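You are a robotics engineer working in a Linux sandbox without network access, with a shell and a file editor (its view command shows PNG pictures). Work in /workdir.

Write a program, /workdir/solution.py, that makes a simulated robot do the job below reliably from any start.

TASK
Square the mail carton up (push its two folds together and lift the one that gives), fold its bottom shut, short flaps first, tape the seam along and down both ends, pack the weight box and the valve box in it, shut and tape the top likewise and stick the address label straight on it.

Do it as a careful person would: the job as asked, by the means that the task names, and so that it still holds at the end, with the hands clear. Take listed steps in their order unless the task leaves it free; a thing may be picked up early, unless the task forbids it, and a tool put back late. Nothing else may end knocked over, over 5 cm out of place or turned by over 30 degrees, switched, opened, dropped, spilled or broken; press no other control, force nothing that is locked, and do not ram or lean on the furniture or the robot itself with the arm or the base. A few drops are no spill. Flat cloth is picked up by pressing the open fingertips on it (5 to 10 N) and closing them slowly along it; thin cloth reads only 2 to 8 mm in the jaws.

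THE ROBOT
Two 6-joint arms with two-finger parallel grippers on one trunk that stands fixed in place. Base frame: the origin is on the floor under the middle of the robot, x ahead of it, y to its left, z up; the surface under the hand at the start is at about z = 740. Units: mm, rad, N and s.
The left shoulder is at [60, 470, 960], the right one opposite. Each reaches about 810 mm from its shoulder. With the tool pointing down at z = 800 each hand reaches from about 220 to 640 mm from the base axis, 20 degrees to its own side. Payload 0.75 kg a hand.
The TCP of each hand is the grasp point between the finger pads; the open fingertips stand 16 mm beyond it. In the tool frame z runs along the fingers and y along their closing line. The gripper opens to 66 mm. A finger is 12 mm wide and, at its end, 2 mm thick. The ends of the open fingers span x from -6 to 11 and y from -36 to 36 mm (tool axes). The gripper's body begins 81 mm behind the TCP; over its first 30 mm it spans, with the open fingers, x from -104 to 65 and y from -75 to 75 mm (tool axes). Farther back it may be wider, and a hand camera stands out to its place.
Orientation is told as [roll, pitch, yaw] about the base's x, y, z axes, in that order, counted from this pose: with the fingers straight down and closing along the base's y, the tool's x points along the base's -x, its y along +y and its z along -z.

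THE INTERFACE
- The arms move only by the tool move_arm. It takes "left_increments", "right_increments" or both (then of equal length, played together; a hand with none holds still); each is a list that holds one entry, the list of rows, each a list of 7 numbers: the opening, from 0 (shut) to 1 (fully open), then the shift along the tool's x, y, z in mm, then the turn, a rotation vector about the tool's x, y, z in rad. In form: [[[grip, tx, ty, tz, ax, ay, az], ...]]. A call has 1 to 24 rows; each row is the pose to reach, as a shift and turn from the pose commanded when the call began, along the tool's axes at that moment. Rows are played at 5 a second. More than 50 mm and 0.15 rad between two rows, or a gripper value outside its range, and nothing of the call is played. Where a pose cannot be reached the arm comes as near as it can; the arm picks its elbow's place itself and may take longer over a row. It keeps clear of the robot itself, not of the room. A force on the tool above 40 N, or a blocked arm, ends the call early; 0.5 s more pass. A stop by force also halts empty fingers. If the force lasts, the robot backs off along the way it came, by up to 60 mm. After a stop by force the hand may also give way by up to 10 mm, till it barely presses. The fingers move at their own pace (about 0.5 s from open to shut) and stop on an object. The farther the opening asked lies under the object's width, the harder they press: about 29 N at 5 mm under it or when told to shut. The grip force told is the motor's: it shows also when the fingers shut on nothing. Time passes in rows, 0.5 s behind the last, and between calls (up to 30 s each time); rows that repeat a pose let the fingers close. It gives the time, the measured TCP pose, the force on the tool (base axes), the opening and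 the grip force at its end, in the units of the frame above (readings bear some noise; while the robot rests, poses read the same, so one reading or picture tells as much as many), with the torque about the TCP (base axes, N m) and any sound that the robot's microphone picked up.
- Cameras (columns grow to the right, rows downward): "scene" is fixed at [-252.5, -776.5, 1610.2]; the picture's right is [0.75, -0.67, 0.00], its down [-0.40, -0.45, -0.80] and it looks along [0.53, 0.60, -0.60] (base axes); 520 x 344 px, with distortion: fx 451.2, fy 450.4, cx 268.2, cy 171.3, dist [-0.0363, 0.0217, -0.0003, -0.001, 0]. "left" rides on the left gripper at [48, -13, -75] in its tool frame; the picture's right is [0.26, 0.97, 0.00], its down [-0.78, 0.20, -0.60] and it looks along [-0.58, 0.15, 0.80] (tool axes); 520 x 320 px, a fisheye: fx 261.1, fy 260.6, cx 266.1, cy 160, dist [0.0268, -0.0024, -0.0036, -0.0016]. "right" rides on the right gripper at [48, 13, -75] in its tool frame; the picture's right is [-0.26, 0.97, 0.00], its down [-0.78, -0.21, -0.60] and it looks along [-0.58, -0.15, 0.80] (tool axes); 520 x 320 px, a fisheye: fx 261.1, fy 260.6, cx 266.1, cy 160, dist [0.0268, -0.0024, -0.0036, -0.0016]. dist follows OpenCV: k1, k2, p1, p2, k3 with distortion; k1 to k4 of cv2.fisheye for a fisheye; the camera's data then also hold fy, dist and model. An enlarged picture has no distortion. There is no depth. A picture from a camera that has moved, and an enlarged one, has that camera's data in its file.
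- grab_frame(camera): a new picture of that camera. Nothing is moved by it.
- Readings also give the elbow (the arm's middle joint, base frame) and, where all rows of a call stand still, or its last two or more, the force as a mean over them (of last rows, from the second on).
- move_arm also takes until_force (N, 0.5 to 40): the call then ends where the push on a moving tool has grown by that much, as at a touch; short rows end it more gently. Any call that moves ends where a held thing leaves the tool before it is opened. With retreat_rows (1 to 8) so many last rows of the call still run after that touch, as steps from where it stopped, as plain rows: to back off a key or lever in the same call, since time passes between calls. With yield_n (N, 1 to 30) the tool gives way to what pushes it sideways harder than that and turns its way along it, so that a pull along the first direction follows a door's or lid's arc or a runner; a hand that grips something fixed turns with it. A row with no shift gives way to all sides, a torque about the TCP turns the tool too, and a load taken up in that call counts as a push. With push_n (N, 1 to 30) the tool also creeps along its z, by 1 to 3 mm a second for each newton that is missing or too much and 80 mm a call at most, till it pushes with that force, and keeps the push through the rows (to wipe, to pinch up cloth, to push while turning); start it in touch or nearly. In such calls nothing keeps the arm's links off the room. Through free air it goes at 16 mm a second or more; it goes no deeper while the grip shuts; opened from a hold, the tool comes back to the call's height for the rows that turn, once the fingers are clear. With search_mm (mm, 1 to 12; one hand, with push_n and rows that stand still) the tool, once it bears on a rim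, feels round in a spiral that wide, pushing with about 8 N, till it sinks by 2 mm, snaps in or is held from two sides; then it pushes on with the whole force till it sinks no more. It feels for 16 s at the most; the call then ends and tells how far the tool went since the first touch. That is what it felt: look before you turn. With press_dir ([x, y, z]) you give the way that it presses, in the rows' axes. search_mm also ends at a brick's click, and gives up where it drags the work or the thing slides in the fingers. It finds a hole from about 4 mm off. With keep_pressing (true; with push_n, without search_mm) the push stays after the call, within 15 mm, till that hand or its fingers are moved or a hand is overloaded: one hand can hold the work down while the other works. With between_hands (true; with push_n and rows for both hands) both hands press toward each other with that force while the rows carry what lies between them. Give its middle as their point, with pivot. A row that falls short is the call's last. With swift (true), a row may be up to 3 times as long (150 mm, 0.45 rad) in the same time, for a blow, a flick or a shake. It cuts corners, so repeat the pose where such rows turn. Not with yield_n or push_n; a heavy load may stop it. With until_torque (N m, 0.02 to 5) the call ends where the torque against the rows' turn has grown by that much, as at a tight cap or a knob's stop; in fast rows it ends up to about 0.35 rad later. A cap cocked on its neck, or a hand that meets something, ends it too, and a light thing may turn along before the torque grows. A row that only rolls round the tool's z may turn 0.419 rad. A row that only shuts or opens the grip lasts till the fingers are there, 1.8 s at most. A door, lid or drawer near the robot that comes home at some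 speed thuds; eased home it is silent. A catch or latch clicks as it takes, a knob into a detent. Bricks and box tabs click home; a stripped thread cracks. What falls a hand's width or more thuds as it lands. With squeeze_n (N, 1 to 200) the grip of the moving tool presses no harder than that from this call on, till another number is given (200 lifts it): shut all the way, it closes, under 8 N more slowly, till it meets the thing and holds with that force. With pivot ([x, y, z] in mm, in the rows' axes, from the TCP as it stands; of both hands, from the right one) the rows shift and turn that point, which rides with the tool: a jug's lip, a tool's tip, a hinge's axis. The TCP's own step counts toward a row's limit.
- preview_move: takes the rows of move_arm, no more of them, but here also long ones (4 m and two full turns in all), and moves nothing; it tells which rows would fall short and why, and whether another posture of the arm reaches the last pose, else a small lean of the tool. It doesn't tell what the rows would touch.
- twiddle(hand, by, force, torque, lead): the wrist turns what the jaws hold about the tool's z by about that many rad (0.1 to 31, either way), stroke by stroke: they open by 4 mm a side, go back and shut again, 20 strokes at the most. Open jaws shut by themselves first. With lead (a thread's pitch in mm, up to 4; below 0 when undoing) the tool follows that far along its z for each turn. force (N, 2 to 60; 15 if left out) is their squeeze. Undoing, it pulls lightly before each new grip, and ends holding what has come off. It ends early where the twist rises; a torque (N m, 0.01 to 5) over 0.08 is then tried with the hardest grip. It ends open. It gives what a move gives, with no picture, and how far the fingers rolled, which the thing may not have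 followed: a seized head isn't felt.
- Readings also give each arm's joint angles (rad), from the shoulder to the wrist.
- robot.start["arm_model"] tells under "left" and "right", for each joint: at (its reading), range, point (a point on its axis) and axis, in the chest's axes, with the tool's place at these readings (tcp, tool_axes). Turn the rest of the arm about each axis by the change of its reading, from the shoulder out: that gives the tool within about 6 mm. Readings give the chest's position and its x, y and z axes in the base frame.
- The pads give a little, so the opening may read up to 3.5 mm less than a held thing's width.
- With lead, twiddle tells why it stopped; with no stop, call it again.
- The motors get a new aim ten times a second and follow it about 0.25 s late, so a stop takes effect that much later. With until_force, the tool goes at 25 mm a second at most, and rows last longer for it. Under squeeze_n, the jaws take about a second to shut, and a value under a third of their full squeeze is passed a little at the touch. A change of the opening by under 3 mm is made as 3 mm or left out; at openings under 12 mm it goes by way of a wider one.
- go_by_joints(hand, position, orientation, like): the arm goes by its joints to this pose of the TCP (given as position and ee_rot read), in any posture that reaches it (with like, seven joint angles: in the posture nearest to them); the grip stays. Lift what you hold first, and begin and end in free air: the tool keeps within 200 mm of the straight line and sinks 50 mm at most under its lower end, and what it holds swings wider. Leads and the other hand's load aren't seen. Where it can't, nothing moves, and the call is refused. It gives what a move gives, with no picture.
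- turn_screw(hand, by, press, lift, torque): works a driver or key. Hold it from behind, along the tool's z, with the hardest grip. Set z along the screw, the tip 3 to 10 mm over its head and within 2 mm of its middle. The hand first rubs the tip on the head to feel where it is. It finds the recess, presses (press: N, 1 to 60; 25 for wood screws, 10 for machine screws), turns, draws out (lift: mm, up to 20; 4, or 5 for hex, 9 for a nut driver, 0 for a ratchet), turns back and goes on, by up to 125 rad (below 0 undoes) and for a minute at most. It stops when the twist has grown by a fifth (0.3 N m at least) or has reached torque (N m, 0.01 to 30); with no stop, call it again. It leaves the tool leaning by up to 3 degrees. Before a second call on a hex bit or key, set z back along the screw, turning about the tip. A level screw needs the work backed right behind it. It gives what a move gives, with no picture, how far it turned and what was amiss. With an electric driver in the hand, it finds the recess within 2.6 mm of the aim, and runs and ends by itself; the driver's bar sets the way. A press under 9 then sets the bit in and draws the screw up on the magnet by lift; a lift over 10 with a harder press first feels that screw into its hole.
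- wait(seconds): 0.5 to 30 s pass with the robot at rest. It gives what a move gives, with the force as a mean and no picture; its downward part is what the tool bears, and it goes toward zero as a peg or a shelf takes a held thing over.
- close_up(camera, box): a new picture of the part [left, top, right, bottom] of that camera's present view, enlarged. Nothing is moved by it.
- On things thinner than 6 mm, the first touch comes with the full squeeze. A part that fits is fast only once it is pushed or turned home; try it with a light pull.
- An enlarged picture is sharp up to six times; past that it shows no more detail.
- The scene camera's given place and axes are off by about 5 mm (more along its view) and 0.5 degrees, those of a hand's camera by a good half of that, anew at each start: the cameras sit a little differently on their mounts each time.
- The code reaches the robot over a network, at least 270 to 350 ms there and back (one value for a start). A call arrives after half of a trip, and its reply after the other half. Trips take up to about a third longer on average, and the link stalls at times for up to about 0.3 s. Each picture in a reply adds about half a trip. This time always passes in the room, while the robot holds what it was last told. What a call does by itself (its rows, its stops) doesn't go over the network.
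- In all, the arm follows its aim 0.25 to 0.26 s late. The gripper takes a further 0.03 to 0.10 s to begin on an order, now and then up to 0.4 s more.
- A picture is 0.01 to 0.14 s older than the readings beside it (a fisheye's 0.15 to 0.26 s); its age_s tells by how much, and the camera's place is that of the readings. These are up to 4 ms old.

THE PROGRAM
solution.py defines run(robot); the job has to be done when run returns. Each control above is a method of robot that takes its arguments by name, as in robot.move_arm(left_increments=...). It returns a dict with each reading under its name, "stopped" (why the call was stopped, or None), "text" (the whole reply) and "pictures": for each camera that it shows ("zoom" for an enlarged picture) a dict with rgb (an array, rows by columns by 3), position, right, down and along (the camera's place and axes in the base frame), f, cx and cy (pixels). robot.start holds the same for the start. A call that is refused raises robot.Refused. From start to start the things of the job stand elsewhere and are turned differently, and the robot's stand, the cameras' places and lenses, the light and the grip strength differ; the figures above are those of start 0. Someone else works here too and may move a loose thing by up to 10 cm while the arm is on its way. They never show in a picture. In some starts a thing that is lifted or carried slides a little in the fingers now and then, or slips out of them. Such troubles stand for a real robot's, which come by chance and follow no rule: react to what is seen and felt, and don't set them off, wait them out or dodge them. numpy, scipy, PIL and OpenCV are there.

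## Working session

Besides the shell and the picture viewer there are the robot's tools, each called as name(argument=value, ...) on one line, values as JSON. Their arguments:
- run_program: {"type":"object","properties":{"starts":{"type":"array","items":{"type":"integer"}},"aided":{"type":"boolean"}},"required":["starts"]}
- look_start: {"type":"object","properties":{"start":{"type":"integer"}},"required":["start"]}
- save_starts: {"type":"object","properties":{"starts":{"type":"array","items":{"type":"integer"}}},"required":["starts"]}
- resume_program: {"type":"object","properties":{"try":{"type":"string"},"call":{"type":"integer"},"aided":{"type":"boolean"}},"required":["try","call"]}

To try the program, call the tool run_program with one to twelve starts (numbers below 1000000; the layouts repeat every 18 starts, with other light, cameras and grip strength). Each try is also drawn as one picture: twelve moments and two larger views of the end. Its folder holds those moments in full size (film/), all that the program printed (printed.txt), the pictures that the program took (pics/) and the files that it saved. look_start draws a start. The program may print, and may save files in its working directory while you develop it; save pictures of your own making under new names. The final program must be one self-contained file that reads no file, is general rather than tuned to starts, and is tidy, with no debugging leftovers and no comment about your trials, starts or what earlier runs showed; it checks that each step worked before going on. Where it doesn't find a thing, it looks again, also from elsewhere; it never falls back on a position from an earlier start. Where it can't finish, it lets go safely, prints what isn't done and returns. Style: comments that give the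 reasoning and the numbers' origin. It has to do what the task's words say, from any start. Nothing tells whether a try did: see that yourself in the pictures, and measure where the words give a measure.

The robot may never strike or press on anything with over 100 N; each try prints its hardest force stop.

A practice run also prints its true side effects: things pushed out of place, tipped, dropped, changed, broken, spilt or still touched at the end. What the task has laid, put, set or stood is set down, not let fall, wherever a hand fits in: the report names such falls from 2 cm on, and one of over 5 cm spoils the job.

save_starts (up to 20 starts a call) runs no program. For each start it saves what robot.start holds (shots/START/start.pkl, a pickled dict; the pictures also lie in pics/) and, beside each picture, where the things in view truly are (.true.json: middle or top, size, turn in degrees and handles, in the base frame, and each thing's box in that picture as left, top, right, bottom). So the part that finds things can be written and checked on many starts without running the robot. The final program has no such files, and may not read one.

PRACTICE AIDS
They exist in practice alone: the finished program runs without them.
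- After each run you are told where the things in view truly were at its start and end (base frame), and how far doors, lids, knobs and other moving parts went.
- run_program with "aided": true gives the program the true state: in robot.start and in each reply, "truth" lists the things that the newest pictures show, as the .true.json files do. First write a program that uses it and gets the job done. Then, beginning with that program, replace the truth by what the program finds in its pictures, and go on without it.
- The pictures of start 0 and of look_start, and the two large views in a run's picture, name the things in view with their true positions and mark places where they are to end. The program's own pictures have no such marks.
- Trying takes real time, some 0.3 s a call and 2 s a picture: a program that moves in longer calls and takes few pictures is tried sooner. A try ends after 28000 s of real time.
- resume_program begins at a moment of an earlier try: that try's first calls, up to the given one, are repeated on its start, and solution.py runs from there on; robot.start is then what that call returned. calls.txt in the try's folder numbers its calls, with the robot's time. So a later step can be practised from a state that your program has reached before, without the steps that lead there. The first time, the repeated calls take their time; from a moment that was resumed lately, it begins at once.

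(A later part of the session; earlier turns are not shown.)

run_program(starts=[0,3,4,10,13], aided=true)

```text
start 0: the program ran to its end; ended at 0 s after 0 calls; force stops 0; side effects: none; picture: runs/069_start0/film.png
truly, at the start (base frame, mm): mail carton middle [361.0, -46.0, 742.0], turned -85.0 degrees; weight box middle [398.0, 185.0, 758.0], turned 102.0 degrees; mail carton inside top [316.0, -50.0, 828.0], turned -85.0 degrees; valve box middle [276.0, 158.0, 760.0], turned -118.0 degrees; address label middle [548.0, 103.0, 815.0], turned -57.0 degrees; mail carton back wall middle [374.0, -216.0, 752.0], turned to 178.0 degrees (shut 90.0, open 0.0); mail carton back top flap middle [468.0, -208.0, 752.0], turned to 0.0 degrees (shut 90.0, open 0.0); mail carton right wall middle [377.0, -251.0, 745.0], turned to 2.0 degrees (shut 90.0, open 0.0); mail carton back bottom flap middle [280.0, -223.0, 752.0], turned to 0.0 degrees (shut 90.0, open 0.0); mail carton right bottom flap middle [287.0, -258.0, 745.0], turned to -0.0 degrees (shut 90.0, open 0.0); mail carton front top flap middle [454.0, -39.0, 742.0], turned to 0.0 degrees (shut 90.0, open 0.0); mail carton left wall middle [358.0, -11.0, 749.0], turned to 2.0 degrees (shut 90.0, open 0.0); mail carton front bottom flap middle [267.0, -54.0, 742.0], turned to 0.0 degrees (shut 90.0, open 0.0); mail carton left top flap middle [447.0, -4.0, 749.0], turned to 0.0 degrees (shut 90.0, open 0.0); mail carton left bottom flap middle [268.0, -19.0, 749.0], turned to 0.0 degrees (shut 90.0, open 0.0); label feeder middle [570.0, 117.0, 777.0], turned -57.0 degrees
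truly, at the end (base frame, mm): mail carton middle [361.0, -46.0, 742.0], turned -85.0 degrees; weight box middle [398.0, 185.0, 758.0], turned 102.0 degrees; mail carton inside top [316.0, -50.0, 828.0], turned -85.0 degrees; valve box middle [276.0, 158.0, 760.0], turned -118.0 degrees; address label middle [548.0, 103.0, 815.0], turned -57.0 degrees; mail carton back wall middle [374.0, -216.0, 752.0], turned to 178.0 degrees (shut 90.0, open 0.0); mail carton back top flap middle [468.0, -208.0, 752.0], turned to 0.0 degrees (shut 90.0, open 0.0); mail carton right wall middle [377.0, -251.0, 745.0], turned to 2.0 degrees (shut 90.0, open 0.0); mail carton back bottom flap middle [280.0, -223.0, 752.0], turned to 0.0 degrees (shut 90.0, open 0.0); mail carton right bottom flap middle [287.0, -258.0, 745.0], turned to -0.0 degrees (shut 90.0, open 0.0); mail carton front top flap middle [454.0, -39.0, 742.0], turned to 0.0 degrees (shut 90.0, open 0.0); mail carton left wall middle [358.0, -11.0, 749.0], turned to 2.0 degrees (shut 90.0, open 0.0); mail carton front bottom flap middle [267.0, -54.0, 742.0], turned to 0.0 degrees (shut 90.0, open 0.0); mail carton left top flap middle [447.0, -4.0, 749.0], turned to 0.0 degrees (shut 90.0, open 0.0); mail carton left bottom flap middle [268.0, -19.0, 749.0], turned to 0.0 degrees (shut 90.0, open 0.0); label feeder middle [570.0, 117.0, 777.0], turned -57.0 degrees
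truly, parts that move: mail carton back wall turns from 90 (shut) to 0 (open) degrees: 178 at the start, 178 to 178 on the way, 178 at the end; mail carton back top flap turns from 90 (shut) to 0 (open) degrees: 0 at the start, 0 to 0 on the way, 0 at the end; mail carton right wall turns from 90 (shut) to 0 (open) degrees: 2 at the start, 2 to 2 on the way, 2 at the end; mail carton back bottom flap turns from 90 (shut) to 0 (open) degrees: 0 at the start, 0 to 0 on the way, 0 at the end; mail carton right bottom flap turns from 90 (shut) to 0 (open) degrees: -0 at the start, -0 to -0 on the way, -0 at the end; mail carton front top flap turns from 90 (shut) to 0 (open) degrees: 0 at the start, 0 to 0 on the way, 0 at the end; mail carton left wall turns from 90 (shut) to 0 (open) degrees: 2 at the start, 2 to 2 on the way, 2 at the end; mail carton front bottom flap turns from 90 (shut) to 0 (open) degrees: 0 at the start, 0 to 0 on the way, 0 at the end

start 3: the program ran to its end; ended at 0 s after 0 calls; force stops 0; side effects: none; picture: runs/069_start3/film.png
truly, at the start (base frame, mm): mail carton middle [390.0, -115.0, 742.0], turned -90.0 degrees; weight box middle [420.0, 183.0, 758.0], turned -107.0 degrees; mail carton inside top [345.0, -115.0, 828.0], turned -90.0 degrees; valve box middle [277.0, 147.0, 760.0], turned 64.0 degrees; address label middle [515.0, 130.0, 815.0], turned -90.0 degrees; mail carton left bottom flap middle [300.0, -80.0, 749.0], turned to 0.0 degrees (shut 90.0, open 0.0); label feeder middle [541.0, 130.0, 777.0], turned -90.0 degrees; mail carton front bottom flap middle [296.0, -115.0, 742.0], turned to 0.0 degrees (shut 90.0, open 0.0); mail carton left wall middle [390.0, -80.0, 749.0], turned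 to 2.0 degrees (shut 90.0, open 0.0); mail carton back bottom flap middle [296.0, -285.0, 752.0], turned to 0.0 degrees (shut 90.0, open 0.0); mail carton left top flap middle [480.0, -80.0, 749.0], turned to 0.0 degrees (shut 90.0, open 0.0); mail carton back wall middle [390.0, -285.0, 752.0], turned to 178.0 degrees (shut 90.0, open 0.0); mail carton front top flap middle [484.0, -115.0, 742.0], turned to 0.0 degrees (shut 90.0, open 0.0); mail carton back top flap middle [484.0, -285.0, 752.0], turned to 0.0 degrees (shut 90.0, open 0.0)
truly, at the end (base frame, mm): mail carton middle [390.0, -115.0, 742.0], turned -90.0 degrees; weight box middle [420.0, 183.0, 758.0], turned -107.0 degrees; mail carton inside top [345.0, -115.0, 828.0], turned -90.0 degrees; valve box middle [277.0, 147.0, 760.0], turned 64.0 degrees; address label middle [515.0, 130.0, 815.0], turned -90.0 degrees; mail carton left bottom flap middle [300.0, -80.0, 749.0], turned to 0.0 degrees (shut 90.0, open 0.0); label feeder middle [541.0, 130.0, 777.0], turned -90.0 degrees; mail carton front bottom flap middle [296.0, -115.0, 742.0], turned to 0.0 degrees (shut 90.0, open 0.0); mail carton left wall middle [390.0, -80.0, 749.0], turned to 2.0 degrees (shut 90.0, open 0.0); mail carton back bottom flap middle [296.0, -285.0, 752.0], turned to 0.0 degrees (shut 90.0, open 0.0); mail carton left top flap middle [480.0, -80.0, 749.0], turned to 0.0 degrees (shut 90.0, open 0.0); mail carton back wall middle [390.0, -285.0, 752.0], turned to 178.0 degrees (shut 90.0, open 0.0); mail carton front top flap middle [484.0, -115.0, 742.0], turned to 0.0 degrees (shut 90.0, open 0.0); mail carton back top flap middle [484.0, -285.0, 752.0], turned to 0.0 degrees (shut 90.0, open 0.0)
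truly, parts that move: mail carton left bottom flap turns from 90 (shut) to 0 (open) degrees: 0 at the start, 0 to 0 on the way, 0 at the end; mail carton front bottom flap turns from 90 (shut) to 0 (open) degrees: 0 at the start, 0 to 0 on the way, 0 at the end; mail carton left wall turns from 90 (shut) to 0 (open) degrees: 2 at the start, 2 to 2 on the way, 2 at the end; mail carton back bottom flap turns from 90 (shut) to 0 (open) degrees: 0 at the start, 0 to 0 on the way, 0 at the end; mail carton left top flap turns from 90 (shut) to 0 (open) degrees: 0 at the start, 0 to 0 on the way, 0 at the end; mail carton back wall turns from 90 (shut) to 0 (open) degrees: 178 at the start, 178 to 178 on the way, 178 at the end; mail carton front top flap turns from 90 (shut) to 0 (open) degrees: 0 at the start, 0 to 0 on the way, 0 at the end; mail carton back top flap turns from 90 (shut) to 0 (open) degrees: 0 at the start, 0 to 0 on the way, 0 at the end

start 4: the program ran to its end; ended at 0 s after 0 calls; force stops 0; side effects: none; picture: runs/069_start4/film.png
truly, at the start (base frame, mm): weight box middle [406.0, 116.0, 758.0], turned 19.0 degrees; mail carton inside top [445.0, -65.0, 828.0], turned -90.0 degrees; valve box middle [373.0, 236.0, 760.0], turned -99.0 degrees; address label middle [615.0, 180.0, 815.0], turned -90.0 degrees; mail carton front bottom flap middle [396.0, -65.0, 742.0], turned to 0.0 degrees (shut 90.0, open 0.0); mail carton left bottom flap middle [400.0, -30.0, 749.0], turned to 0.0 degrees (shut 90.0, open 0.0); mail carton back bottom flap middle [396.0, -235.0, 752.0], turned to 0.0 degrees (shut 90.0, open 0.0); mail carton right bottom flap middle [400.0, -270.0, 745.0], turned to -0.0 degrees (shut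 90.0, open 0.0); mail carton left wall middle [490.0, -30.0, 749.0], turned to 2.0 degrees (shut 90.0, open 0.0); mail carton back wall middle [490.0, -235.0, 752.0], turned to 178.0 degrees (shut 90.0, open 0.0); mail carton right wall middle [490.0, -270.0, 745.0], turned to 2.0 degrees (shut 90.0, open 0.0); mail carton left top flap middle [580.0, -30.0, 749.0], turned to 0.0 degrees (shut 90.0, open 0.0); mail carton front top flap middle [584.0, -65.0, 742.0], turned to 0.0 degrees (shut 90.0, open 0.0)
truly, at the end (base frame, mm): weight box middle [406.0, 116.0, 758.0], turned 19.0 degrees; mail carton inside top [445.0, -65.0, 828.0], turned -90.0 degrees; valve box middle [373.0, 236.0, 760.0], turned -99.0 degrees; address label middle [615.0, 180.0, 815.0], turned -90.0 degrees; mail carton front bottom flap middle [396.0, -65.0, 742.0], turned to 0.0 degrees (shut 90.0, open 0.0); mail carton left bottom flap middle [400.0, -30.0, 749.0], turned to 0.0 degrees (shut 90.0, open 0.0); mail carton back bottom flap middle [396.0, -235.0, 752.0], turned to 0.0 degrees (shut 90.0, open 0.0); mail carton right bottom flap middle [400.0, -270.0, 745.0], turned to -0.0 degrees (shut 90.0, open 0.0); mail carton left wall middle [490.0, -30.0, 749.0], turned to 2.0 degrees (shut 90.0, open 0.0); mail carton back wall middle [490.0, -235.0, 752.0], turned to 178.0 degrees (shut 90.0, open 0.0); mail carton right wall middle [490.0, -270.0, 745.0], turned to 2.0 degrees (shut 90.0, open 0.0); mail carton left top flap middle [580.0, -30.0, 749.0], turned to 0.0 degrees (shut 90.0, open 0.0); mail carton front top flap middle [584.0, -65.0, 742.0], turned to 0.0 degrees (shut 90.0, open 0.0)
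truly, parts that move: mail carton front bottom flap turns from 90 (shut) to 0 (open) degrees: 0 at the start, 0 to 0 on the way, 0 at the end; mail carton left bottom flap turns from 90 (shut) to 0 (open) degrees: 0 at the start, 0 to 0 on the way, 0 at the end; mail carton back bottom flap turns from 90 (shut) to 0 (open) degrees: 0 at the start, 0 to 0 on the way, 0 at the end; mail carton right bottom flap turns from 90 (shut) to 0 (open) degrees: -0 at the start, -0 to -0 on the way, -0 at the end; mail carton left wall turns from 90 (shut) to 0 (open) degrees: 2 at the start, 2 to 2 on the way, 2 at the end; mail carton back wall turns from 90 (shut) to 0 (open) degrees: 178 at the start, 178 to 178 on the way, 178 at the end; mail carton right wall turns from 90 (shut) to 0 (open) degrees: 2 at the start, 2 to 2 on the way, 2 at the end; mail carton left top flap turns from 90 (shut) to 0 (open) degrees: 0 at the start, 0 to 0 on the way, 0 at the end

start 10: the program ran to its end; ended at 0 s after 0 calls; force stops 0; side effects: none; picture: runs/069_start10/film.png
truly, at the start (base frame, mm): weight box middle [363.0, 66.0, 758.0], turned 84.0 degrees; mail carton inside top [392.0, -174.0, 828.0], turned -112.0 degrees; valve box middle [259.0, -11.0, 760.0], turned -98.0 degrees; address label middle [487.0, 87.0, 815.0], turned -77.0 degrees; label feeder middle [512.0, 92.0, 777.0], turned -77.0 degrees; mail carton left bottom flap middle [364.0, -124.0, 749.0], turned to 0.0 degrees (shut 90.0, open 0.0); mail carton back wall middle [369.0, -348.0, 752.0], turned to 178.0 degrees (shut 90.0, open 0.0); mail carton back bottom flap middle [282.0, -312.0, 752.0], turned to 0.0 degrees (shut 90.0, open 0.0); mail carton right wall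 middle [355.0, -380.0, 745.0], turned to 2.0 degrees (shut 90.0, open 0.0); mail carton back top flap middle [455.0, -383.0, 752.0], turned to 0.0 degrees (shut 90.0, open 0.0); mail carton left wall middle [447.0, -158.0, 749.0], turned to 2.0 degrees (shut 90.0, open 0.0); mail carton front bottom flap middle [347.0, -155.0, 742.0], turned to 0.0 degrees (shut 90.0, open 0.0); mail carton right bottom flap middle [272.0, -346.0, 745.0], turned to -0.0 degrees (shut 90.0, open 0.0); mail carton front top flap middle [520.0, -226.0, 742.0], turned to 0.0 degrees (shut 90.0, open 0.0); mail carton right top flap middle [438.0, -414.0, 745.0], turned to -0.0 degrees (shut 90.0, open 0.0); mail carton left top flap middle [530.0, -192.0, 749.0], turned to 0.0 degrees (shut 90.0, open 0.0)
truly, at the end (base frame, mm): weight box middle [363.0, 66.0, 758.0], turned 84.0 degrees; mail carton inside top [392.0, -174.0, 828.0], turned -112.0 degrees; valve box middle [259.0, -11.0, 760.0], turned -98.0 degrees; address label middle [487.0, 87.0, 815.0], turned -77.0 degrees; label feeder middle [512.0, 92.0, 777.0], turned -77.0 degrees; mail carton left bottom flap middle [364.0, -124.0, 749.0], turned to 0.0 degrees (shut 90.0, open 0.0); mail carton back wall middle [369.0, -348.0, 752.0], turned to 178.0 degrees (shut 90.0, open 0.0); mail carton back bottom flap middle [282.0, -312.0, 752.0], turned to 0.0 degrees (shut 90.0, open 0.0); mail carton right wall middle [355.0, -380.0, 745.0], turned to 2.0 degrees (shut 90.0, open 0.0); mail carton back top flap middle [455.0, -383.0, 752.0], turned to 0.0 degrees (shut 90.0, open 0.0); mail carton left wall middle [447.0, -158.0, 749.0], turned to 2.0 degrees (shut 90.0, open 0.0); mail carton front bottom flap middle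 [347.0, -155.0, 742.0], turned to 0.0 degrees (shut 90.0, open 0.0); mail carton right bottom flap middle [272.0, -346.0, 745.0], turned to -0.0 degrees (shut 90.0, open 0.0); mail carton front top flap middle [520.0, -226.0, 742.0], turned to 0.0 degrees (shut 90.0, open 0.0); mail carton right top flap middle [438.0, -414.0, 745.0], turned to -0.0 degrees (shut 90.0, open 0.0); mail carton left top flap middle [530.0, -192.0, 749.0], turned to 0.0 degrees (shut 90.0, open 0.0)
truly, parts that move: mail carton left bottom flap turns from 90 (shut) to 0 (open) degrees: 0 at the start, 0 to 0 on the way, 0 at the end; mail carton back wall turns from 90 (shut) to 0 (open) degrees: 178 at the start, 178 to 178 on the way, 178 at the end; mail carton back bottom flap turns from 90 (shut) to 0 (open) degrees: 0 at the start, 0 to 0 on the way, 0 at the end; mail carton right wall turns from 90 (shut) to 0 (open) degrees: 2 at the start, 2 to 2 on the way, 2 at the end; mail carton back top flap turns from 90 (shut) to 0 (open) degrees: 0 at the start, 0 to 0 on the way, 0 at the end; mail carton left wall turns from 90 (shut) to 0 (open) degrees: 2 at the start, 2 to 2 on the way, 2 at the end; mail carton front bottom flap turns from 90 (shut) to 0 (open) degrees: 0 at the start, 0 to 0 on the way, 0 at the end; mail carton right bottom flap turns from 90 (shut) to 0 (open) degrees: -0 at the start, -0 to -0 on the way, -0 at the end

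start 13: the program ran to its end; ended at 0 s after 0 calls; force stops 0; side effects: none; picture: runs/069_start13/film.png
truly, at the start (base frame, mm): mail carton middle [414.0, 18.0, 742.0], turned -109.0 degrees; weight box middle [336.0, 238.0, 758.0], turned -97.0 degrees; mail carton inside top [372.0, 32.0, 828.0], turned -109.0 degrees; valve box middle [222.0, 144.0, 760.0], turned -97.0 degrees; address label middle [439.0, 237.0, 815.0], turned -67.0 degrees; mail carton back wall middle [360.0, -143.0, 752.0], turned to 178.0 degrees (shut 90.0, open 0.0); mail carton back bottom flap middle [271.0, -113.0, 752.0], turned to 0.0 degrees (shut 90.0, open 0.0); mail carton front bottom flap middle [325.0, 48.0, 742.0], turned to 0.0 degrees (shut 90.0, open 0.0); mail carton left wall middle [425.0, 52.0, 749.0], turned to 2.0 degrees (shut 90.0, open 0.0); mail carton left bottom flap middle [340.0, 80.0, 749.0], turned to 0.0 degrees (shut 90.0, open 0.0); mail carton back top flap middle [449.0, -173.0, 752.0], turned to 0.0 degrees (shut 90.0, open 0.0); label feeder middle [463.0, 247.0, 777.0], turned -67.0 degrees; mail carton front top flap middle [503.0, -12.0, 742.0], turned to 0.0 degrees (shut 90.0, open 0.0); mail carton left top flap middle [510.0, 23.0, 749.0], turned to 0.0 degrees (shut 90.0, open 0.0); red tape gun middle [337.0, -403.0, 769.0], turned 17.0 degrees; leaflet middle [750.0, -130.0, 873.0], turned -91.0 degrees
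truly, at the end (base frame, mm): mail carton middle [414.0, 18.0, 742.0], turned -109.0 degrees; weight box middle [336.0, 238.0, 758.0], turned -97.0 degrees; mail carton inside top [372.0, 32.0, 828.0], turned -109.0 degrees; valve box middle [222.0, 144.0, 760.0], turned -97.0 degrees; address label middle [439.0, 237.0, 815.0], turned -67.0 degrees; mail carton back wall middle [360.0, -143.0, 752.0], turned to 178.0 degrees (shut 90.0, open 0.0); mail carton back bottom flap middle [271.0, -113.0, 752.0], turned to 0.0 degrees (shut 90.0, open 0.0); mail carton front bottom flap middle [325.0, 48.0, 742.0], turned to 0.0 degrees (shut 90.0, open 0.0); mail carton left wall middle [425.0, 52.0, 749.0], turned to 2.0 degrees (shut 90.0, open 0.0); mail carton left bottom flap middle [340.0, 80.0, 749.0], turned to 0.0 degrees (shut 90.0, open 0.0); mail carton back top flap middle [449.0, -173.0, 752.0], turned to 0.0 degrees (shut 90.0, open 0.0); label feeder middle [463.0, 247.0, 777.0], turned -67.0 degrees; mail carton front top flap middle [503.0, -12.0, 742.0], turned to 0.0 degrees (shut 90.0, open 0.0); mail carton left top flap middle [510.0, 23.0, 749.0], turned to 0.0 degrees (shut 90.0, open 0.0); red tape gun middle [337.0, -403.0, 769.0], turned 17.0 degrees; leaflet middle [750.0, -130.0, 873.0], turned -91.0 degrees
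truly, parts that move: mail carton back wall turns from 90 (shut) to 0 (open) degrees: 178 at the start, 178 to 178 on the way, 178 at the end; mail carton back bottom flap turns from 90 (shut) to 0 (open) degrees: 0 at the start, 0 to 0 on the way, 0 at the end; mail carton front bottom flap turns from 90 (shut) to 0 (open) degrees: 0 at the start, 0 to 0 on the way, 0 at the end; mail carton left wall turns from 90 (shut) to 0 (open) degrees: 2 at the start, 2 to 2 on the way, 2 at the end; mail carton left bottom flap turns from 90 (shut) to 0 (open) degrees: 0 at the start, 0 to 0 on the way, 0 at the end; mail carton back top flap turns from 90 (shut) to 0 (open) degrees: 0 at the start, 0 to 0 on the way, 0 at the end; mail carton front top flap turns from 90 (shut) to 0 (open) degrees: 0 at the start, 0 to 0 on the way, 0 at the end; mail carton left top flap turns from 90 (shut) to 0 (open) degrees: 0 at the start, 0 to 0 on the way, 0 at the end
```

```bash
cd /workdir && ls && ls runs | tail -8 && ls runs/069_start0 && cat runs/069_start0/log.txt | tail -30; cat runs/069_start0/printed.txt | tail
```

```text
cal
cal.pkl
exp.py
lib0.py
lib1.py
pics
runs
shots
solution.py
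src
start0
steps.py
t.py
tools
067_start17
067_start9
068_start3
069_start0
069_start10
069_start13
069_start3
069_start4
film
film.png
log.txt
marks.pkl
pics
printed.txt
solution.py
truth.json
views.pkl
===== FAILED Traceback (most recent call last):
  File "solution.py", line 2012, in run
    spy.flush(); marks[i]=pickle.dumps((i,state(job),spy.n)); spy.step=name
                          ~~~~~~~~~~~~^^^^^^^^^^^^^^^^^^^^^^
_pickle.PicklingError: Can't pickle <class '<run_path>.View'>: import of module '<run_path>' failed
```

```bash
cd /workdir && wc -l src/* && cat src/1_core.py && cat src/dev.py && cat src/hook.py && cat tools/mk.py
```

```text
   336 src/1_core.py
   294 src/2_see.py
   122 src/3_things.py
   366 src/4_paths.py
   150 src/5_plan.py
   145 src/6_look.py
   530 src/7_job.py
    76 src/dev.py
    36 src/hook.py
  2055 total
"""Squares up, packs, tapes and labels the mail carton with two soft arms.

Units are mm, rad, N and s, in the base frame, unless a name or comment says degrees.
The file has four parts: the arms, the vision, the shapes of the things, and the job.
"""
import re
from collections import namedtuple
from functools import lru_cache, partial
from itertools import product

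import cv2
import numpy as np
from scipy.ndimage import map_coordinates
from scipy.spatial import cKDTree
from scipy.spatial.transform import Rotation

TABLE = 740.0
SIDE = {'left': 1, 'right': -1}
ZERO = np.zeros(3)
UP = np.array([0.0, 0.0, 1.0])


class Trouble(Exception):
    """A step did not go as planned."""


def check(ok, what):
    if not ok:
        raise Trouble(what)


def vec(*v):
    return np.array(v, float)


def unit(v):
    return v / np.linalg.norm(v, axis=-1, keepdims=True)


def shortest(angle):
    """The least turn that does the same to a thing that is alike both ways round."""
    return (angle + np.pi / 2) % np.pi - np.pi / 2


def rx(a):
    c, s = np.cos(a), np.sin(a)
    return np.array([[1, 0, 0], [0, c, -s], [0, s, c]])


def ry(a):
    c, s = np.cos(a), np.sin(a)
    return np.array([[c, 0, s], [0, 1, 0], [-s, 0, c]])


def rz(a):
    c, s = np.cos(a), np.sin(a)
    return np.array([[c, -s, 0], [s, c, 0], [0, 0, 1]])


def turn(v):
    return Rotation.from_rotvec(v).as_matrix()


def turn_of(R):
    return Rotation.from_matrix(R).as_rotvec()


# ---------------------------------------------------------------------------- the arms

DOWN = np.diag([-1.0, 1.0, -1.0])     # tool axes with the fingers down, closing along y
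TIP = vec(0, 0, 16)                   # the fingertips' middle in the tool frame
# Links and ranges are those of robot.start["arm_model"].
UPPER, CRANK = np.hypot(60, 300), np.arctan2(60, 300)
FOREARM, HAND = 300, 200
LOW = vec(-3.054, -1.815, 0.035, -3.054, -1.833, -3.054)
HIGH = vec(3.054, 1.222, 3.107, 3.054, 2.199, 3.054)
FLANGE = ry(np.pi / 2)
STIFF = vec(140, 225, 225, 100, 135, 30)   # N m/rad, measured by pressing on the table

# Where a hand is to be: TCP, tool axes, opening (None keeps it) and the force it is to exert.
Aim = namedtuple('Aim', 'p R grip push', defaults=(None, ZERO))


class Arm:
    """Kinematics and state of one arm.

    The few degrees by which the hand lies off its reading behave like a constant offset in each
    joint. `cal` holds those six offsets, the shoulder's shift, and the turn and shift of the hand
    camera on its mount; `SPREAD` is how far off each may be expected to be.
    """
    SPREAD = np.r_[[0.04] * 6, [5] * 3, [0.006] * 3, [3] * 3]

    def __init__(self, name):
        self.name, self.side = name, SIDE[name]
        self.shoulder = vec(60, 470 * self.side, 960)
        self.cal = np.zeros(15)
        self.bias = np.zeros(6)       # what is left of the joints' lag, learnt in free air
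        self.grip = 1.0

    def chain(self, q):
        """Nominal TCP and tool axes, and each joint's axis and a point on it."""
        waist = rz(q[0])
        fore = waist @ ry(q[1] + q[2] - np.pi / 2)
        rolled = fore @ rx(q[3])
        R = rolled @ ry(q[4]) @ rx(q[5]) @ FLANGE
        elbow = self.shoulder + waist @ ry(q[1]) @ vec(60, 0, 300)
        wrist = elbow + FOREARM * fore[:, 0]
        axes = np.array([UP, waist[:, 1], waist[:, 1], fore[:, 0], rolled[:, 1], R[:, 2]])
        points = np.array([self.shoulder, self.shoulder, elbow, wrist, wrist, wrist])
        return wrist + HAND * R[:, 2], R, axes, points

    def solve(self, p, R, near=None):
        """Nominal joints for a pose: the wrist posture nearest to `near`, else the less twisted."""
        w = p - HAND * R[:, 2] - self.shoulder
        d = np.linalg.norm(w)
        if not 40 < d < UPPER + FOREARM - 0.01:
            return None
        q1 = np.arctan2(w[1], w[0])
        q2 = np.arccos(w[2] / d) - np.arccos((UPPER**2 + d * d - FOREARM**2) / (2 * UPPER * d)) - CRANK
        q3 = np.pi - np.arccos((UPPER**2 + FOREARM**2 - d * d) / (2 * UPPER * FOREARM)) + CRANK
        M = (rz(q1) @ ry(q2 + q3 - np.pi / 2)).T @ R @ FLANGE.T
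        bend = np.arccos(np.clip(M[0, 0], -1, 1))
        if near is not None and bend < 0.06:      # straight wrist: the forearm keeps its roll
            M = rx(-near[3]) @ M
            q5 = np.arctan2(-M[2, 0], M[0, 0])
            M = ry(-q5) @ M
            return vec(q1, q2, q3, near[3], q5, np.arctan2(M[2, 1], M[1, 1]))
        both = [vec(q1, q2, q3, np.arctan2(s * M[1, 0], -s * M[2, 0]), s * bend,
                    np.arctan2(s * M[0, 1], s * M[0, 2])) for s in (1, -1)]
        if near is None:
            return min(both, key=lambda q: abs(q[3]) + 0.3 * abs(q[5]) + 9 * (margin(q) < 0.1))
        return min(both, key=lambda q: np.abs(q - near)[3:].sum())

    def pose(self, q):
        """True TCP and tool axes at the joint readings q."""
        p, R = self.chain(q + self.cal[:6])[:2]
        return p + self.cal[6:9], R

    def joints(self, aim, near=None):
        """Joint readings at which the hand truly is at the aim."""
        q = self.solve(aim.p - self.cal[6:9], aim.R, None if near is None else near + self.cal[:6])
        return None if q is None else q - self.cal[:6]

    def place(self, view):
        """True place and axes of the hand camera when it took the view."""
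        p, R = self.pose(view.q)
        return p + R @ (view.origin + self.cal[12:]), R @ turn(self.cal[9:12]) @ view.axes

    def give(self, q, push):
        """How far the soft joints must be told past q for the fingertips to exert `push`."""
        p, R, axes, points = self.chain(q)
        return np.einsum('ij,ij->i', axes, np.cross(p + R @ TIP - points, push)) / 1000 / STIFF

    def lag(self, q, sense):
        """Where the joints come to rest off their command, given the sense each last moved in.

        Friction holds a joint back and the links' weight sags shoulder and elbow; the numbers
        (kg, and mrad per N m) are fitted to commands against readings in free air.
        """
        _, R, axes, points = self.chain(q)
        hand = points[3] + 90 * R[:, 2] - 15 * R[:, 0]
        masses = ((0.8, hand), (0.6, points[3]), (0.9, points[2]))
        shoulder, elbow = (axes[j] @ np.cross(sum(m * (c - points[j]) for m, c in masses), UP) * 9.81e-3
                           for j in (1, 2))
        friction = vec(3.4, 8 + 1.4 * abs(shoulder), 8, 4.3, 4, 4.8)
        return -(sense * friction + vec(0, 2.45 * shoulder, 1.15 * elbow, 0, 0, 0)) / 1000

    def read(self, reply):
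        name = self.name
        self.told = (np.array(reply[name + '_position']),
                     Rotation.from_euler('xyz', reply[name + '_ee_rot']).as_matrix() @ DOWN)
        q = np.delete(reply[name + '_joint angles'], 2)       # the third of the seven is fixed
        q = q * (vec(-1, 1, 1, -1, 1, -1) if self.side > 0 else 1)
        fine = self.solve(*self.told, q)                      # the pose has more digits
        self.now = fine if fine is not None and np.abs(fine - q).max() < 0.02 else q
        self.gap = reply[name + '_finger_gap']

    def restart(self, stopped):
        """Takes the arm as it stands for its aim. After a stop the robot does the same."""
        self.q, self.sense, self.push = self.now.copy(), np.zeros(6), ZERO
        self.sent = self.told if stopped else self.chain(self.q - self.lag(self.q, self.sense) - self.bias)[:2]

    @property
    def aim(self):
        return Aim(*self.pose(self.q), self.grip, self.push)

    @property
    def p(self):
        return self.pose(self.now)[0]

    @property
    def R(self):
        return self.pose(self.now)[1]

    def point(self, point=TIP):
        """Where a point of the hand is."""
        return self.p + self.R @ point


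def margin(q):
    """How far the joints are from the ends of their ranges."""
    return -1.0 if q is None else np.minimum(q - LOW, HIGH - q).min()


class Rig:
    """Moves both arms to true poses in the base frame."""

    def __init__(self, robot):
        self.robot = robot
        self.arms = {name: Arm(name) for name in SIDE}
        self.left, self.right = self.arms.values()
        self.heard = []
        self.trail = {}           # hand: the rows that it has played since a point to go back to
        self.take(robot.start)
        for arm in self.arms.values():
            arm.restart(False)
            arm.sent = (arm.sent[0], DOWN)

    def take(self, reply):
        if 'left_position' in reply:
            for arm in self.arms.values():
                arm.read(reply)
        for sounds in re.findall(r'heard: (.*)', reply.get('text', '')):
            self.heard += re.findall(r'\w+', sounds)
        return reply

    def wait(self, seconds):
        self.take(self.robot.wait(seconds=seconds))

    def play(self, tracks, **options):
        """Plays, for each hand, a list of (joints, opening, push); the lists are equally long."""
        arms = [self.arms[name] for name in tracks]
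        last = [(a.q + a.give(a.q, a.push), a.sense, a.sent) for a in arms]
        rows = []
        for points in zip(*tracks.values()):
            goal = []
            for a, (q, _, push), (before, sense, _) in zip(arms, points, last):
                q = q + a.give(q, push)
                sense = np.clip(sense + (q - before) / 0.002, -1, 1)
                goal.append((q, sense, a.chain(q - a.lag(q, sense) - a.bias)[:2]))
            legs = [(*old[2], new[2][0] - old[2][0], turn_of(old[2][1].T @ new[2][1]))
                    for old, new in zip(last, goal)]
            n = 1 + int(max(max(np.linalg.norm(d) / 49, np.linalg.norm(w) / 0.147) for _, _, d, w in legs))
            rows += [[((p + d * i / n, R @ turn(w * i / n)), new[1], *point)
                      for (p, R, d, w), new, point in zip(legs, goal, points)] for i in range(1, n + 1)]
            last = goal
        for first in range(0, len(rows), 24):
            part = rows[first:first + 24]
            for k, a in enumerate(arms):
                p0, R0 = a.sent
                options[a.name + '_increments'] = [[
                    np.r_[grip, R0.T @ (p - p0), turn_of(R0.T @ R)].tolist()
                    for (p, R), _, _, grip, _ in (row[k] for row in part)]]
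            reply = self.take(self.robot.move_arm(**options))
            if reply['stopped']:
                gaps = [sum(np.abs(r[2] - a.now).max() for a, r in zip(arms, row)) for row in part]
                part = part[:np.argmin(gaps) + 1]
            for k, a in enumerate(arms):
                a.sent, a.sense, a.q, a.grip, a.push = part[-1][k]
                self.trail.get(a.name, []).extend(row[k][2:] for row in part)
                if reply['stopped']:
                    a.restart(True)
            check(not reply['stopped'], 'an arm was stopped on its way')

    def mark(self, *names):
        self.trail = {name: [(self.arms[name].q, self.arms[name].grip, self.arms[name].push)] for name in names}

    def retrace(self):
        """Goes back to the mark the way it came, which is known to be clear."""
        trail, self.trail = self.trail, {}
        if trail:
            rows = max(map(len, trail.values()))
            self.play({name: (track + track[-1:] * (rows - len(track)))[::-1] for name, track in trail.items()})

    def move(self, paths, step=20, twist=0.12, hold=0, **options):
        """Moves in straight lines through lists of aims, at most `step` mm and `twist` rad a row."""
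        paths = {name: [path] if isinstance(path, Aim) else path for name, path in paths.items()}
        here = {name: self.arms[name].aim for name in paths}
        tracks = {name: [(self.arms[name].q,)] for name in paths}
        for aims in zip(*paths.values()):
            legs = {name: (here[name], aim if aim.grip is not None else aim._replace(grip=here[name].grip),
                           turn_of(here[name].R.T @ aim.R)) for name, aim in zip(paths, aims)}
            n = int(np.ceil(max(max(np.linalg.norm(b.p - a.p) / step, np.linalg.norm(w) / twist,
                                    np.linalg.norm(b.push - a.push) / 4, 1) for a, b, w in legs.values())))
            for name, (a, b, w) in legs.items():
                for t in np.arange(1, n + 1) / n:
                    before = tracks[name][-1][0]
                    q = self.arms[name].joints(Aim(a.p + (b.p - a.p) * t, a.R @ turn(w * t)), before)
                    check(margin(q) > 0.02 and np.abs(q - before).max() < 1, 'a place is out of reach')
                    tracks[name].append((q, b.grip, a.push + (b.push - a.push) * t))
                here[name] = b
        self.play({name: track[1:] + track[-1:] * hold for name, track in tracks.items()}, **options)

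    def swing(self, name, way, grip):
        """Goes joint by joint, through free air, along a list of joint readings."""
        track = [self.arms[name].q]
        for q in way:
            n = 1 + int(np.abs((q - track[-1]) / (0.07, 0.07, 0.07, 0.12, 0.12, 0.14)).max())
            track += list(np.linspace(track[-1], q, n + 1)[1:])
        self.play({name: [(q, grip, ZERO) for q in track[1:]]})
        self.arrive(name)

    def arrive(self, *names):
        """Near its own body the robot falls short without a word and counts on from there."""
        for name in names:
            arm = self.arms[name]
            aim, q = arm.aim, arm.q
            if np.linalg.norm(arm.p - aim.p) > 14 or np.linalg.norm(turn_of(arm.R.T @ aim.R)) > 0.06:
                arm.bias[:] = 0
                arm.restart(False)
                check(np.abs(q - arm.q).max() < 0.3, 'an arm fell short')
                self.play({name: [(arm.q + (q - arm.q) * t, arm.grip, ZERO) for t in (.25, .5, .75, 1)]})
                check(np.linalg.norm(arm.p - aim.p) < 14, 'an arm fell short')

    def settle(self, *names, within=1.5):
        """Works off what the hands stand off their aims. Only in free air: a touch would be learnt."""
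        self.arrive(*names)
        for _ in range(4):
            tracks = {}
            for name in names:
                arm = self.arms[name]
                aim = arm.aim
                if max(np.linalg.norm(arm.p - aim.p), 80 * np.linalg.norm(turn_of(arm.R.T @ aim.R))) < within:
                    continue
                error = arm.q - arm.now
                off = np.abs(error) > 0.0012 * within
                # A joint that has to turn back first crosses its friction band, which lag() adds.
                gain = np.where(np.sign(error) * arm.sense > 0.5, 0.9, 0.4)
                arm.bias = np.where(off, np.clip(arm.bias - gain * error, -0.025, 0.025), arm.bias)
                arm.sense = np.where(off, np.sign(error), arm.sense)
                tracks[name] = [(arm.q, arm.grip, arm.push)]
            if not tracks:
                return
            self.play(tracks)




# ======================================================================= development harness
import pickle, base64, traceback, json, zlib, sys, time
np.set_printoptions(precision=1, suppress=True, linewidth=200)
D = np.degrees
def log(*a):
    with open('log.txt', 'a') as f: print(*a, file=f)
def kpose(new):
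    P=[];Q=[]
    for k,t in new.items():
        w=k.split()
        if k=='mail carton': P.append(vec(0,0,-86.75)); Q.append(t['centre'])
        elif w[:2]==['mail','carton'] and w[2]!='inside':
            p={'left':vec(0,121.75,0),'right':vec(0,-121.75,0),'front':vec(0,0,-86.75),'back':vec(0,0,86.75)}[w[2]]
            if w[3]=='wall': P.append(p); Q.append(t['centre'])
            else: P.append(p+vec((47 if p[1] else 51)*(1 if w[3]=='top' else -1),0,0)); Q.append(t['pivot'])
    if 'mail carton' not in new or len(P)<3: return None
    P,Q=np.array(P),np.array(Q); R=Rotation.align_vectors(Q-Q.mean(0),P-P.mean(0))[0].as_matrix()
    return Q.mean(0)-R@P.mean(0),R
class Spy:
    def __init__(s, robot):
        s.robot=robot; s.start=robot.start; s.Refused=robot.Refused; s.job=None; s.n=0; s.truth={}; s.new={}; s.pics=[]; s.pending=None; s.clock=robot.start.get('clock',0); s.see(robot.start); s.lastct=''; s.t0=time.process_time()
    def see(s,r):
        if 'truth' in r: s.new={t['name']:t for t in r['truth']}; s.truth.update(s.new)
    def ct(s):
        n=s.new; o=[]
        if 'mail carton' in n:
            t=n['mail carton']; k=kpose(n); w=[x['now'] for m,x in n.items() if m.endswith('wall') and 'now' in x]
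            if k and w and abs(w[0]-90)<15: o.append('K%s y%.0f t%s'%(k[0].round().astype(int),t['yaw']+90,t['tilt']))
            else: o.append(f"C{[int(x) for x in t['centre']]} y{t['yaw']+90:.0f} t{t['tilt']}")
        for k in sorted(n):
            if 'now' in n[k] and 'back wall' not in k and 'right wall' not in k: o.append(''.join(w[0] for w in k.split()[2:])[:2]+f"{n[k]['now']:.0f}")
        return ' '.join(o)
    def flush(s):
        if not s.pending: return
        name,where,r,hands=s.pending; s.pending=None; o=f"{s.n:3d} {s.clock:5.0f} {where}"
        for h in hands:
            a=s.job.arms[h]; o+=f" {h[0]}{a.p.round().astype(int)} e{(a.p-a.aim.p).round().astype(int)} F{np.round(r[h+'_wrist_force']).astype(int)} g{a.gap}"
        o+=''.join(' '+l for l in r.get('text','').split('\n') if 'heard' in l)
        if r.get('stopped'): o+=' STOPPED '+r['stopped'][:90]
        c=s.ct()
        if c!=s.lastct and c[:1] in ('K','C'): o+=' | '+c; s.lastct=c
        log(' '.join(o.split()).replace('[ ','['))
    def __getattr__(s,name):
        def call(**k):
            s.flush(); fr=[f for f in traceback.extract_stack() if f.filename==run.__code__.co_filename and JOBLINE<f.lineno<DEVLINE]
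            r=getattr(s.robot,name)(**k); s.n+=1; s.see(r); s.clock=r.get('clock',s.clock)
            if name in ('grab_frame','close_up'):
                c=k['camera']; a=s.job.arms.get(c); pic=r['pictures']['zoom' if name=='close_up' else c]
                s.pics.append(dict(n=s.n,step=s.step,cam=c,pic={**pic,'rgb':cv2.imencode('.png',np.uint8(pic['rgb']))[1].tobytes()},reply={x:y for x,y in (r if 'left_position' in r else s.last).items() if x not in('pictures','text','truth')},truth=s.new,cal={h:m.cal.copy() for h,m in {**s.job.arms,'scene':s.job.stand}.items()}))
            if 'left_position' in r: s.last=r
            s.pending=(name,(name[:4]+':'+k.get('camera','')+' ' if name!='move_arm' else '')+'/'.join(f'{f.name}:{f.lineno-JOBLINE}' for f in fr[-2:]),r,[h for h in SIDE if h+'_increments' in k])
            return r
        return call
def state(job):
    d={k:v for k,v in job.__dict__.items() if k not in ('robot','arms','left','right','stand','scene') and not callable(v)}
    return d,{h:dict(a.__dict__) for h,a in job.arms.items()},job.stand.cal
def run(robot):
    spy=Spy(robot); spy.step='init'; spy.last=robot.start; job=Job(spy); spy.job=job; skip=None; marks={}
    if RESUME:
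        skip,(d,arms,cal),spy.n=pickle.loads(zlib.decompress(base64.b64decode(RESUME))); job.__dict__.update(d); job.stand.cal=cal
        for h,a in job.arms.items(): a.__dict__.update(arms[h])
        job.take(robot.start)
    if 'HOOK' in globals(): HOOK(job,spy)
    try:
        for i,(name,step) in enumerate(job.steps()):
            if skip is not None and i<skip: continue
            spy.flush(); marks[i]=pickle.dumps((i,state(job),spy.n)); spy.step=name
            if UPTO is not None and i>=UPTO: break
            log('=====',i,name,'cpu %.0f'%(time.process_time()-spy.t0))
            job.attempt(step) if hasattr(job,'attempt') else step()
        spy.flush(); log('===== END')
    except Exception:
        spy.flush(); log('===== FAILED',''.join(traceback.format_exc().splitlines(True)[-5:]))
    pickle.dump(marks,open('marks.pkl','wb')); pickle.dump(spy.pics,open('views.pkl','wb')); json.dump(spy.truth,open('truth.json','w'))

def tdiff(spy,job,name,x):
    t=spy.new.get({'carton':'mail carton','label':'address label','tape gun':'red tape gun'}.get(name,name))
    if not t: return 'unseen'
    if name=='carton' and job.height:
        k=kpose(spy.new)
        if not k: return 'nok'
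        y=k[1][:,1]; return 'err %s'%np.r_[x[:2]-k[0][:2],D(shortest(x[2]-np.arctan2(-y[0],y[1])))]
    return 'err %s'%np.r_[x[:2]-t['centre'][:2],D(shortest(x[2]-np.radians(t['yaw']+90*(name in('carton','label')))))]
def HOOK(job,spy):
    global find,fit
    find0,fit0=find,fit; last=[None]
    def find(*a): last[0]=find0(*a); return last[0]
    def fit(*a,**k): last[0]=fit0(*a,**k); return last[0]
    def wrap(n,after):
        f=getattr(job,n)
        def g(*a,**k):
            r=None
            try: r=f(*a,**k); return r
            finally: spy.flush(); after(r,*a,**k)
        setattr(job,n,g)
    def looked(r,name,*h,**k):
        f=last[0]
        if f: log(' '.join(f"@ look {name} {np.r_[f.x[:2],D(f.x[2:])].round().astype(int)} {tdiff(spy,job,name,f.x)} n{f.points} w{f.wrong:.2f} s{max(f.sigma[:2]):.1f} | {spy.ct() if name=='carton' else ''}".split()).replace('[ ','['))
    wrap('look',looked)
    def held(r):
        t=spy.new.get('red tape gun'); a=job.right; f=last[0]
        o='' if not t else 'true c %s h %s'%(a.R.T@(t['centre']-a.p),a.R.T@(t['handles'][0]-a.p))
        og,ax=gun_in_hand(f.x); log('@ held',np.r_[D(f.x[0]),f.x[1:]],'n',f.points,'w%.2f'%f.wrong,'sig',np.r_[D(f.sigma[0]),f.sigma[1:]],'est c',og,'h',og+ax@vec(-88,-17.6,0),o)
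    wrap('gun_held',held)
    wrap('calibrate',lambda r,v:log('@ cal',*[tdiff(spy,job,n,x) for n,x in job.x.items()]))
    wrap('carry',lambda r,name,plan,goal,room:log('@ carry',name,plan.keywords,room))
    rec=job.recover
    def recover():
        spy.flush(); e=sys.exc_info(); log('@ TROUBLE',e[1],[f'{f.name}:{f.lineno-JOBLINE}' for f in traceback.extract_tb(e[2]) if f.lineno<DEVLINE][1:]); rec()
    job.recover=recover
#!/usr/bin/env python3
"""mk.py final | mk.py [upto=N] [from=TRY:STEP] [hook] : builds solution.py"""
import sys,glob,pickle,base64,zlib,os
src=[open(f).read() for f in sorted(glob.glob('/workdir/src/[1-7]_*.py'))]; main=''.join(src)
a=dict(x.split('=') if '=' in x else (x,1) for x in sys.argv[1:])
if 'final' not in a:
    res=None
    if 'from' in a:
        t,s=a['from'].split(':'); d=glob.glob(f'/workdir/runs/{t}*')[0]; raw=pickle.load(open(d+'/marks.pkl','rb'))[int(s)]; res=base64.b64encode(zlib.compress(raw)).decode()
        print(d.split('/')[-1],'call',pickle.loads(raw)[2])
    main+=open('/workdir/src/dev.py').read()+f"JOBLINE={''.join(src[:6]).count(chr(10))}; DEVLINE={main.count(chr(10))+1}; UPTO={a.get('upto')}; RESUME={res!r}\n"
    main+=open('/workdir/src/hook.py').read() if os.path.exists('/workdir/src/hook.py') else ''
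    if 'exp' in a: main+=open('/workdir/src/exp.py').read()
open('/workdir/solution.py','w').write(main)
```

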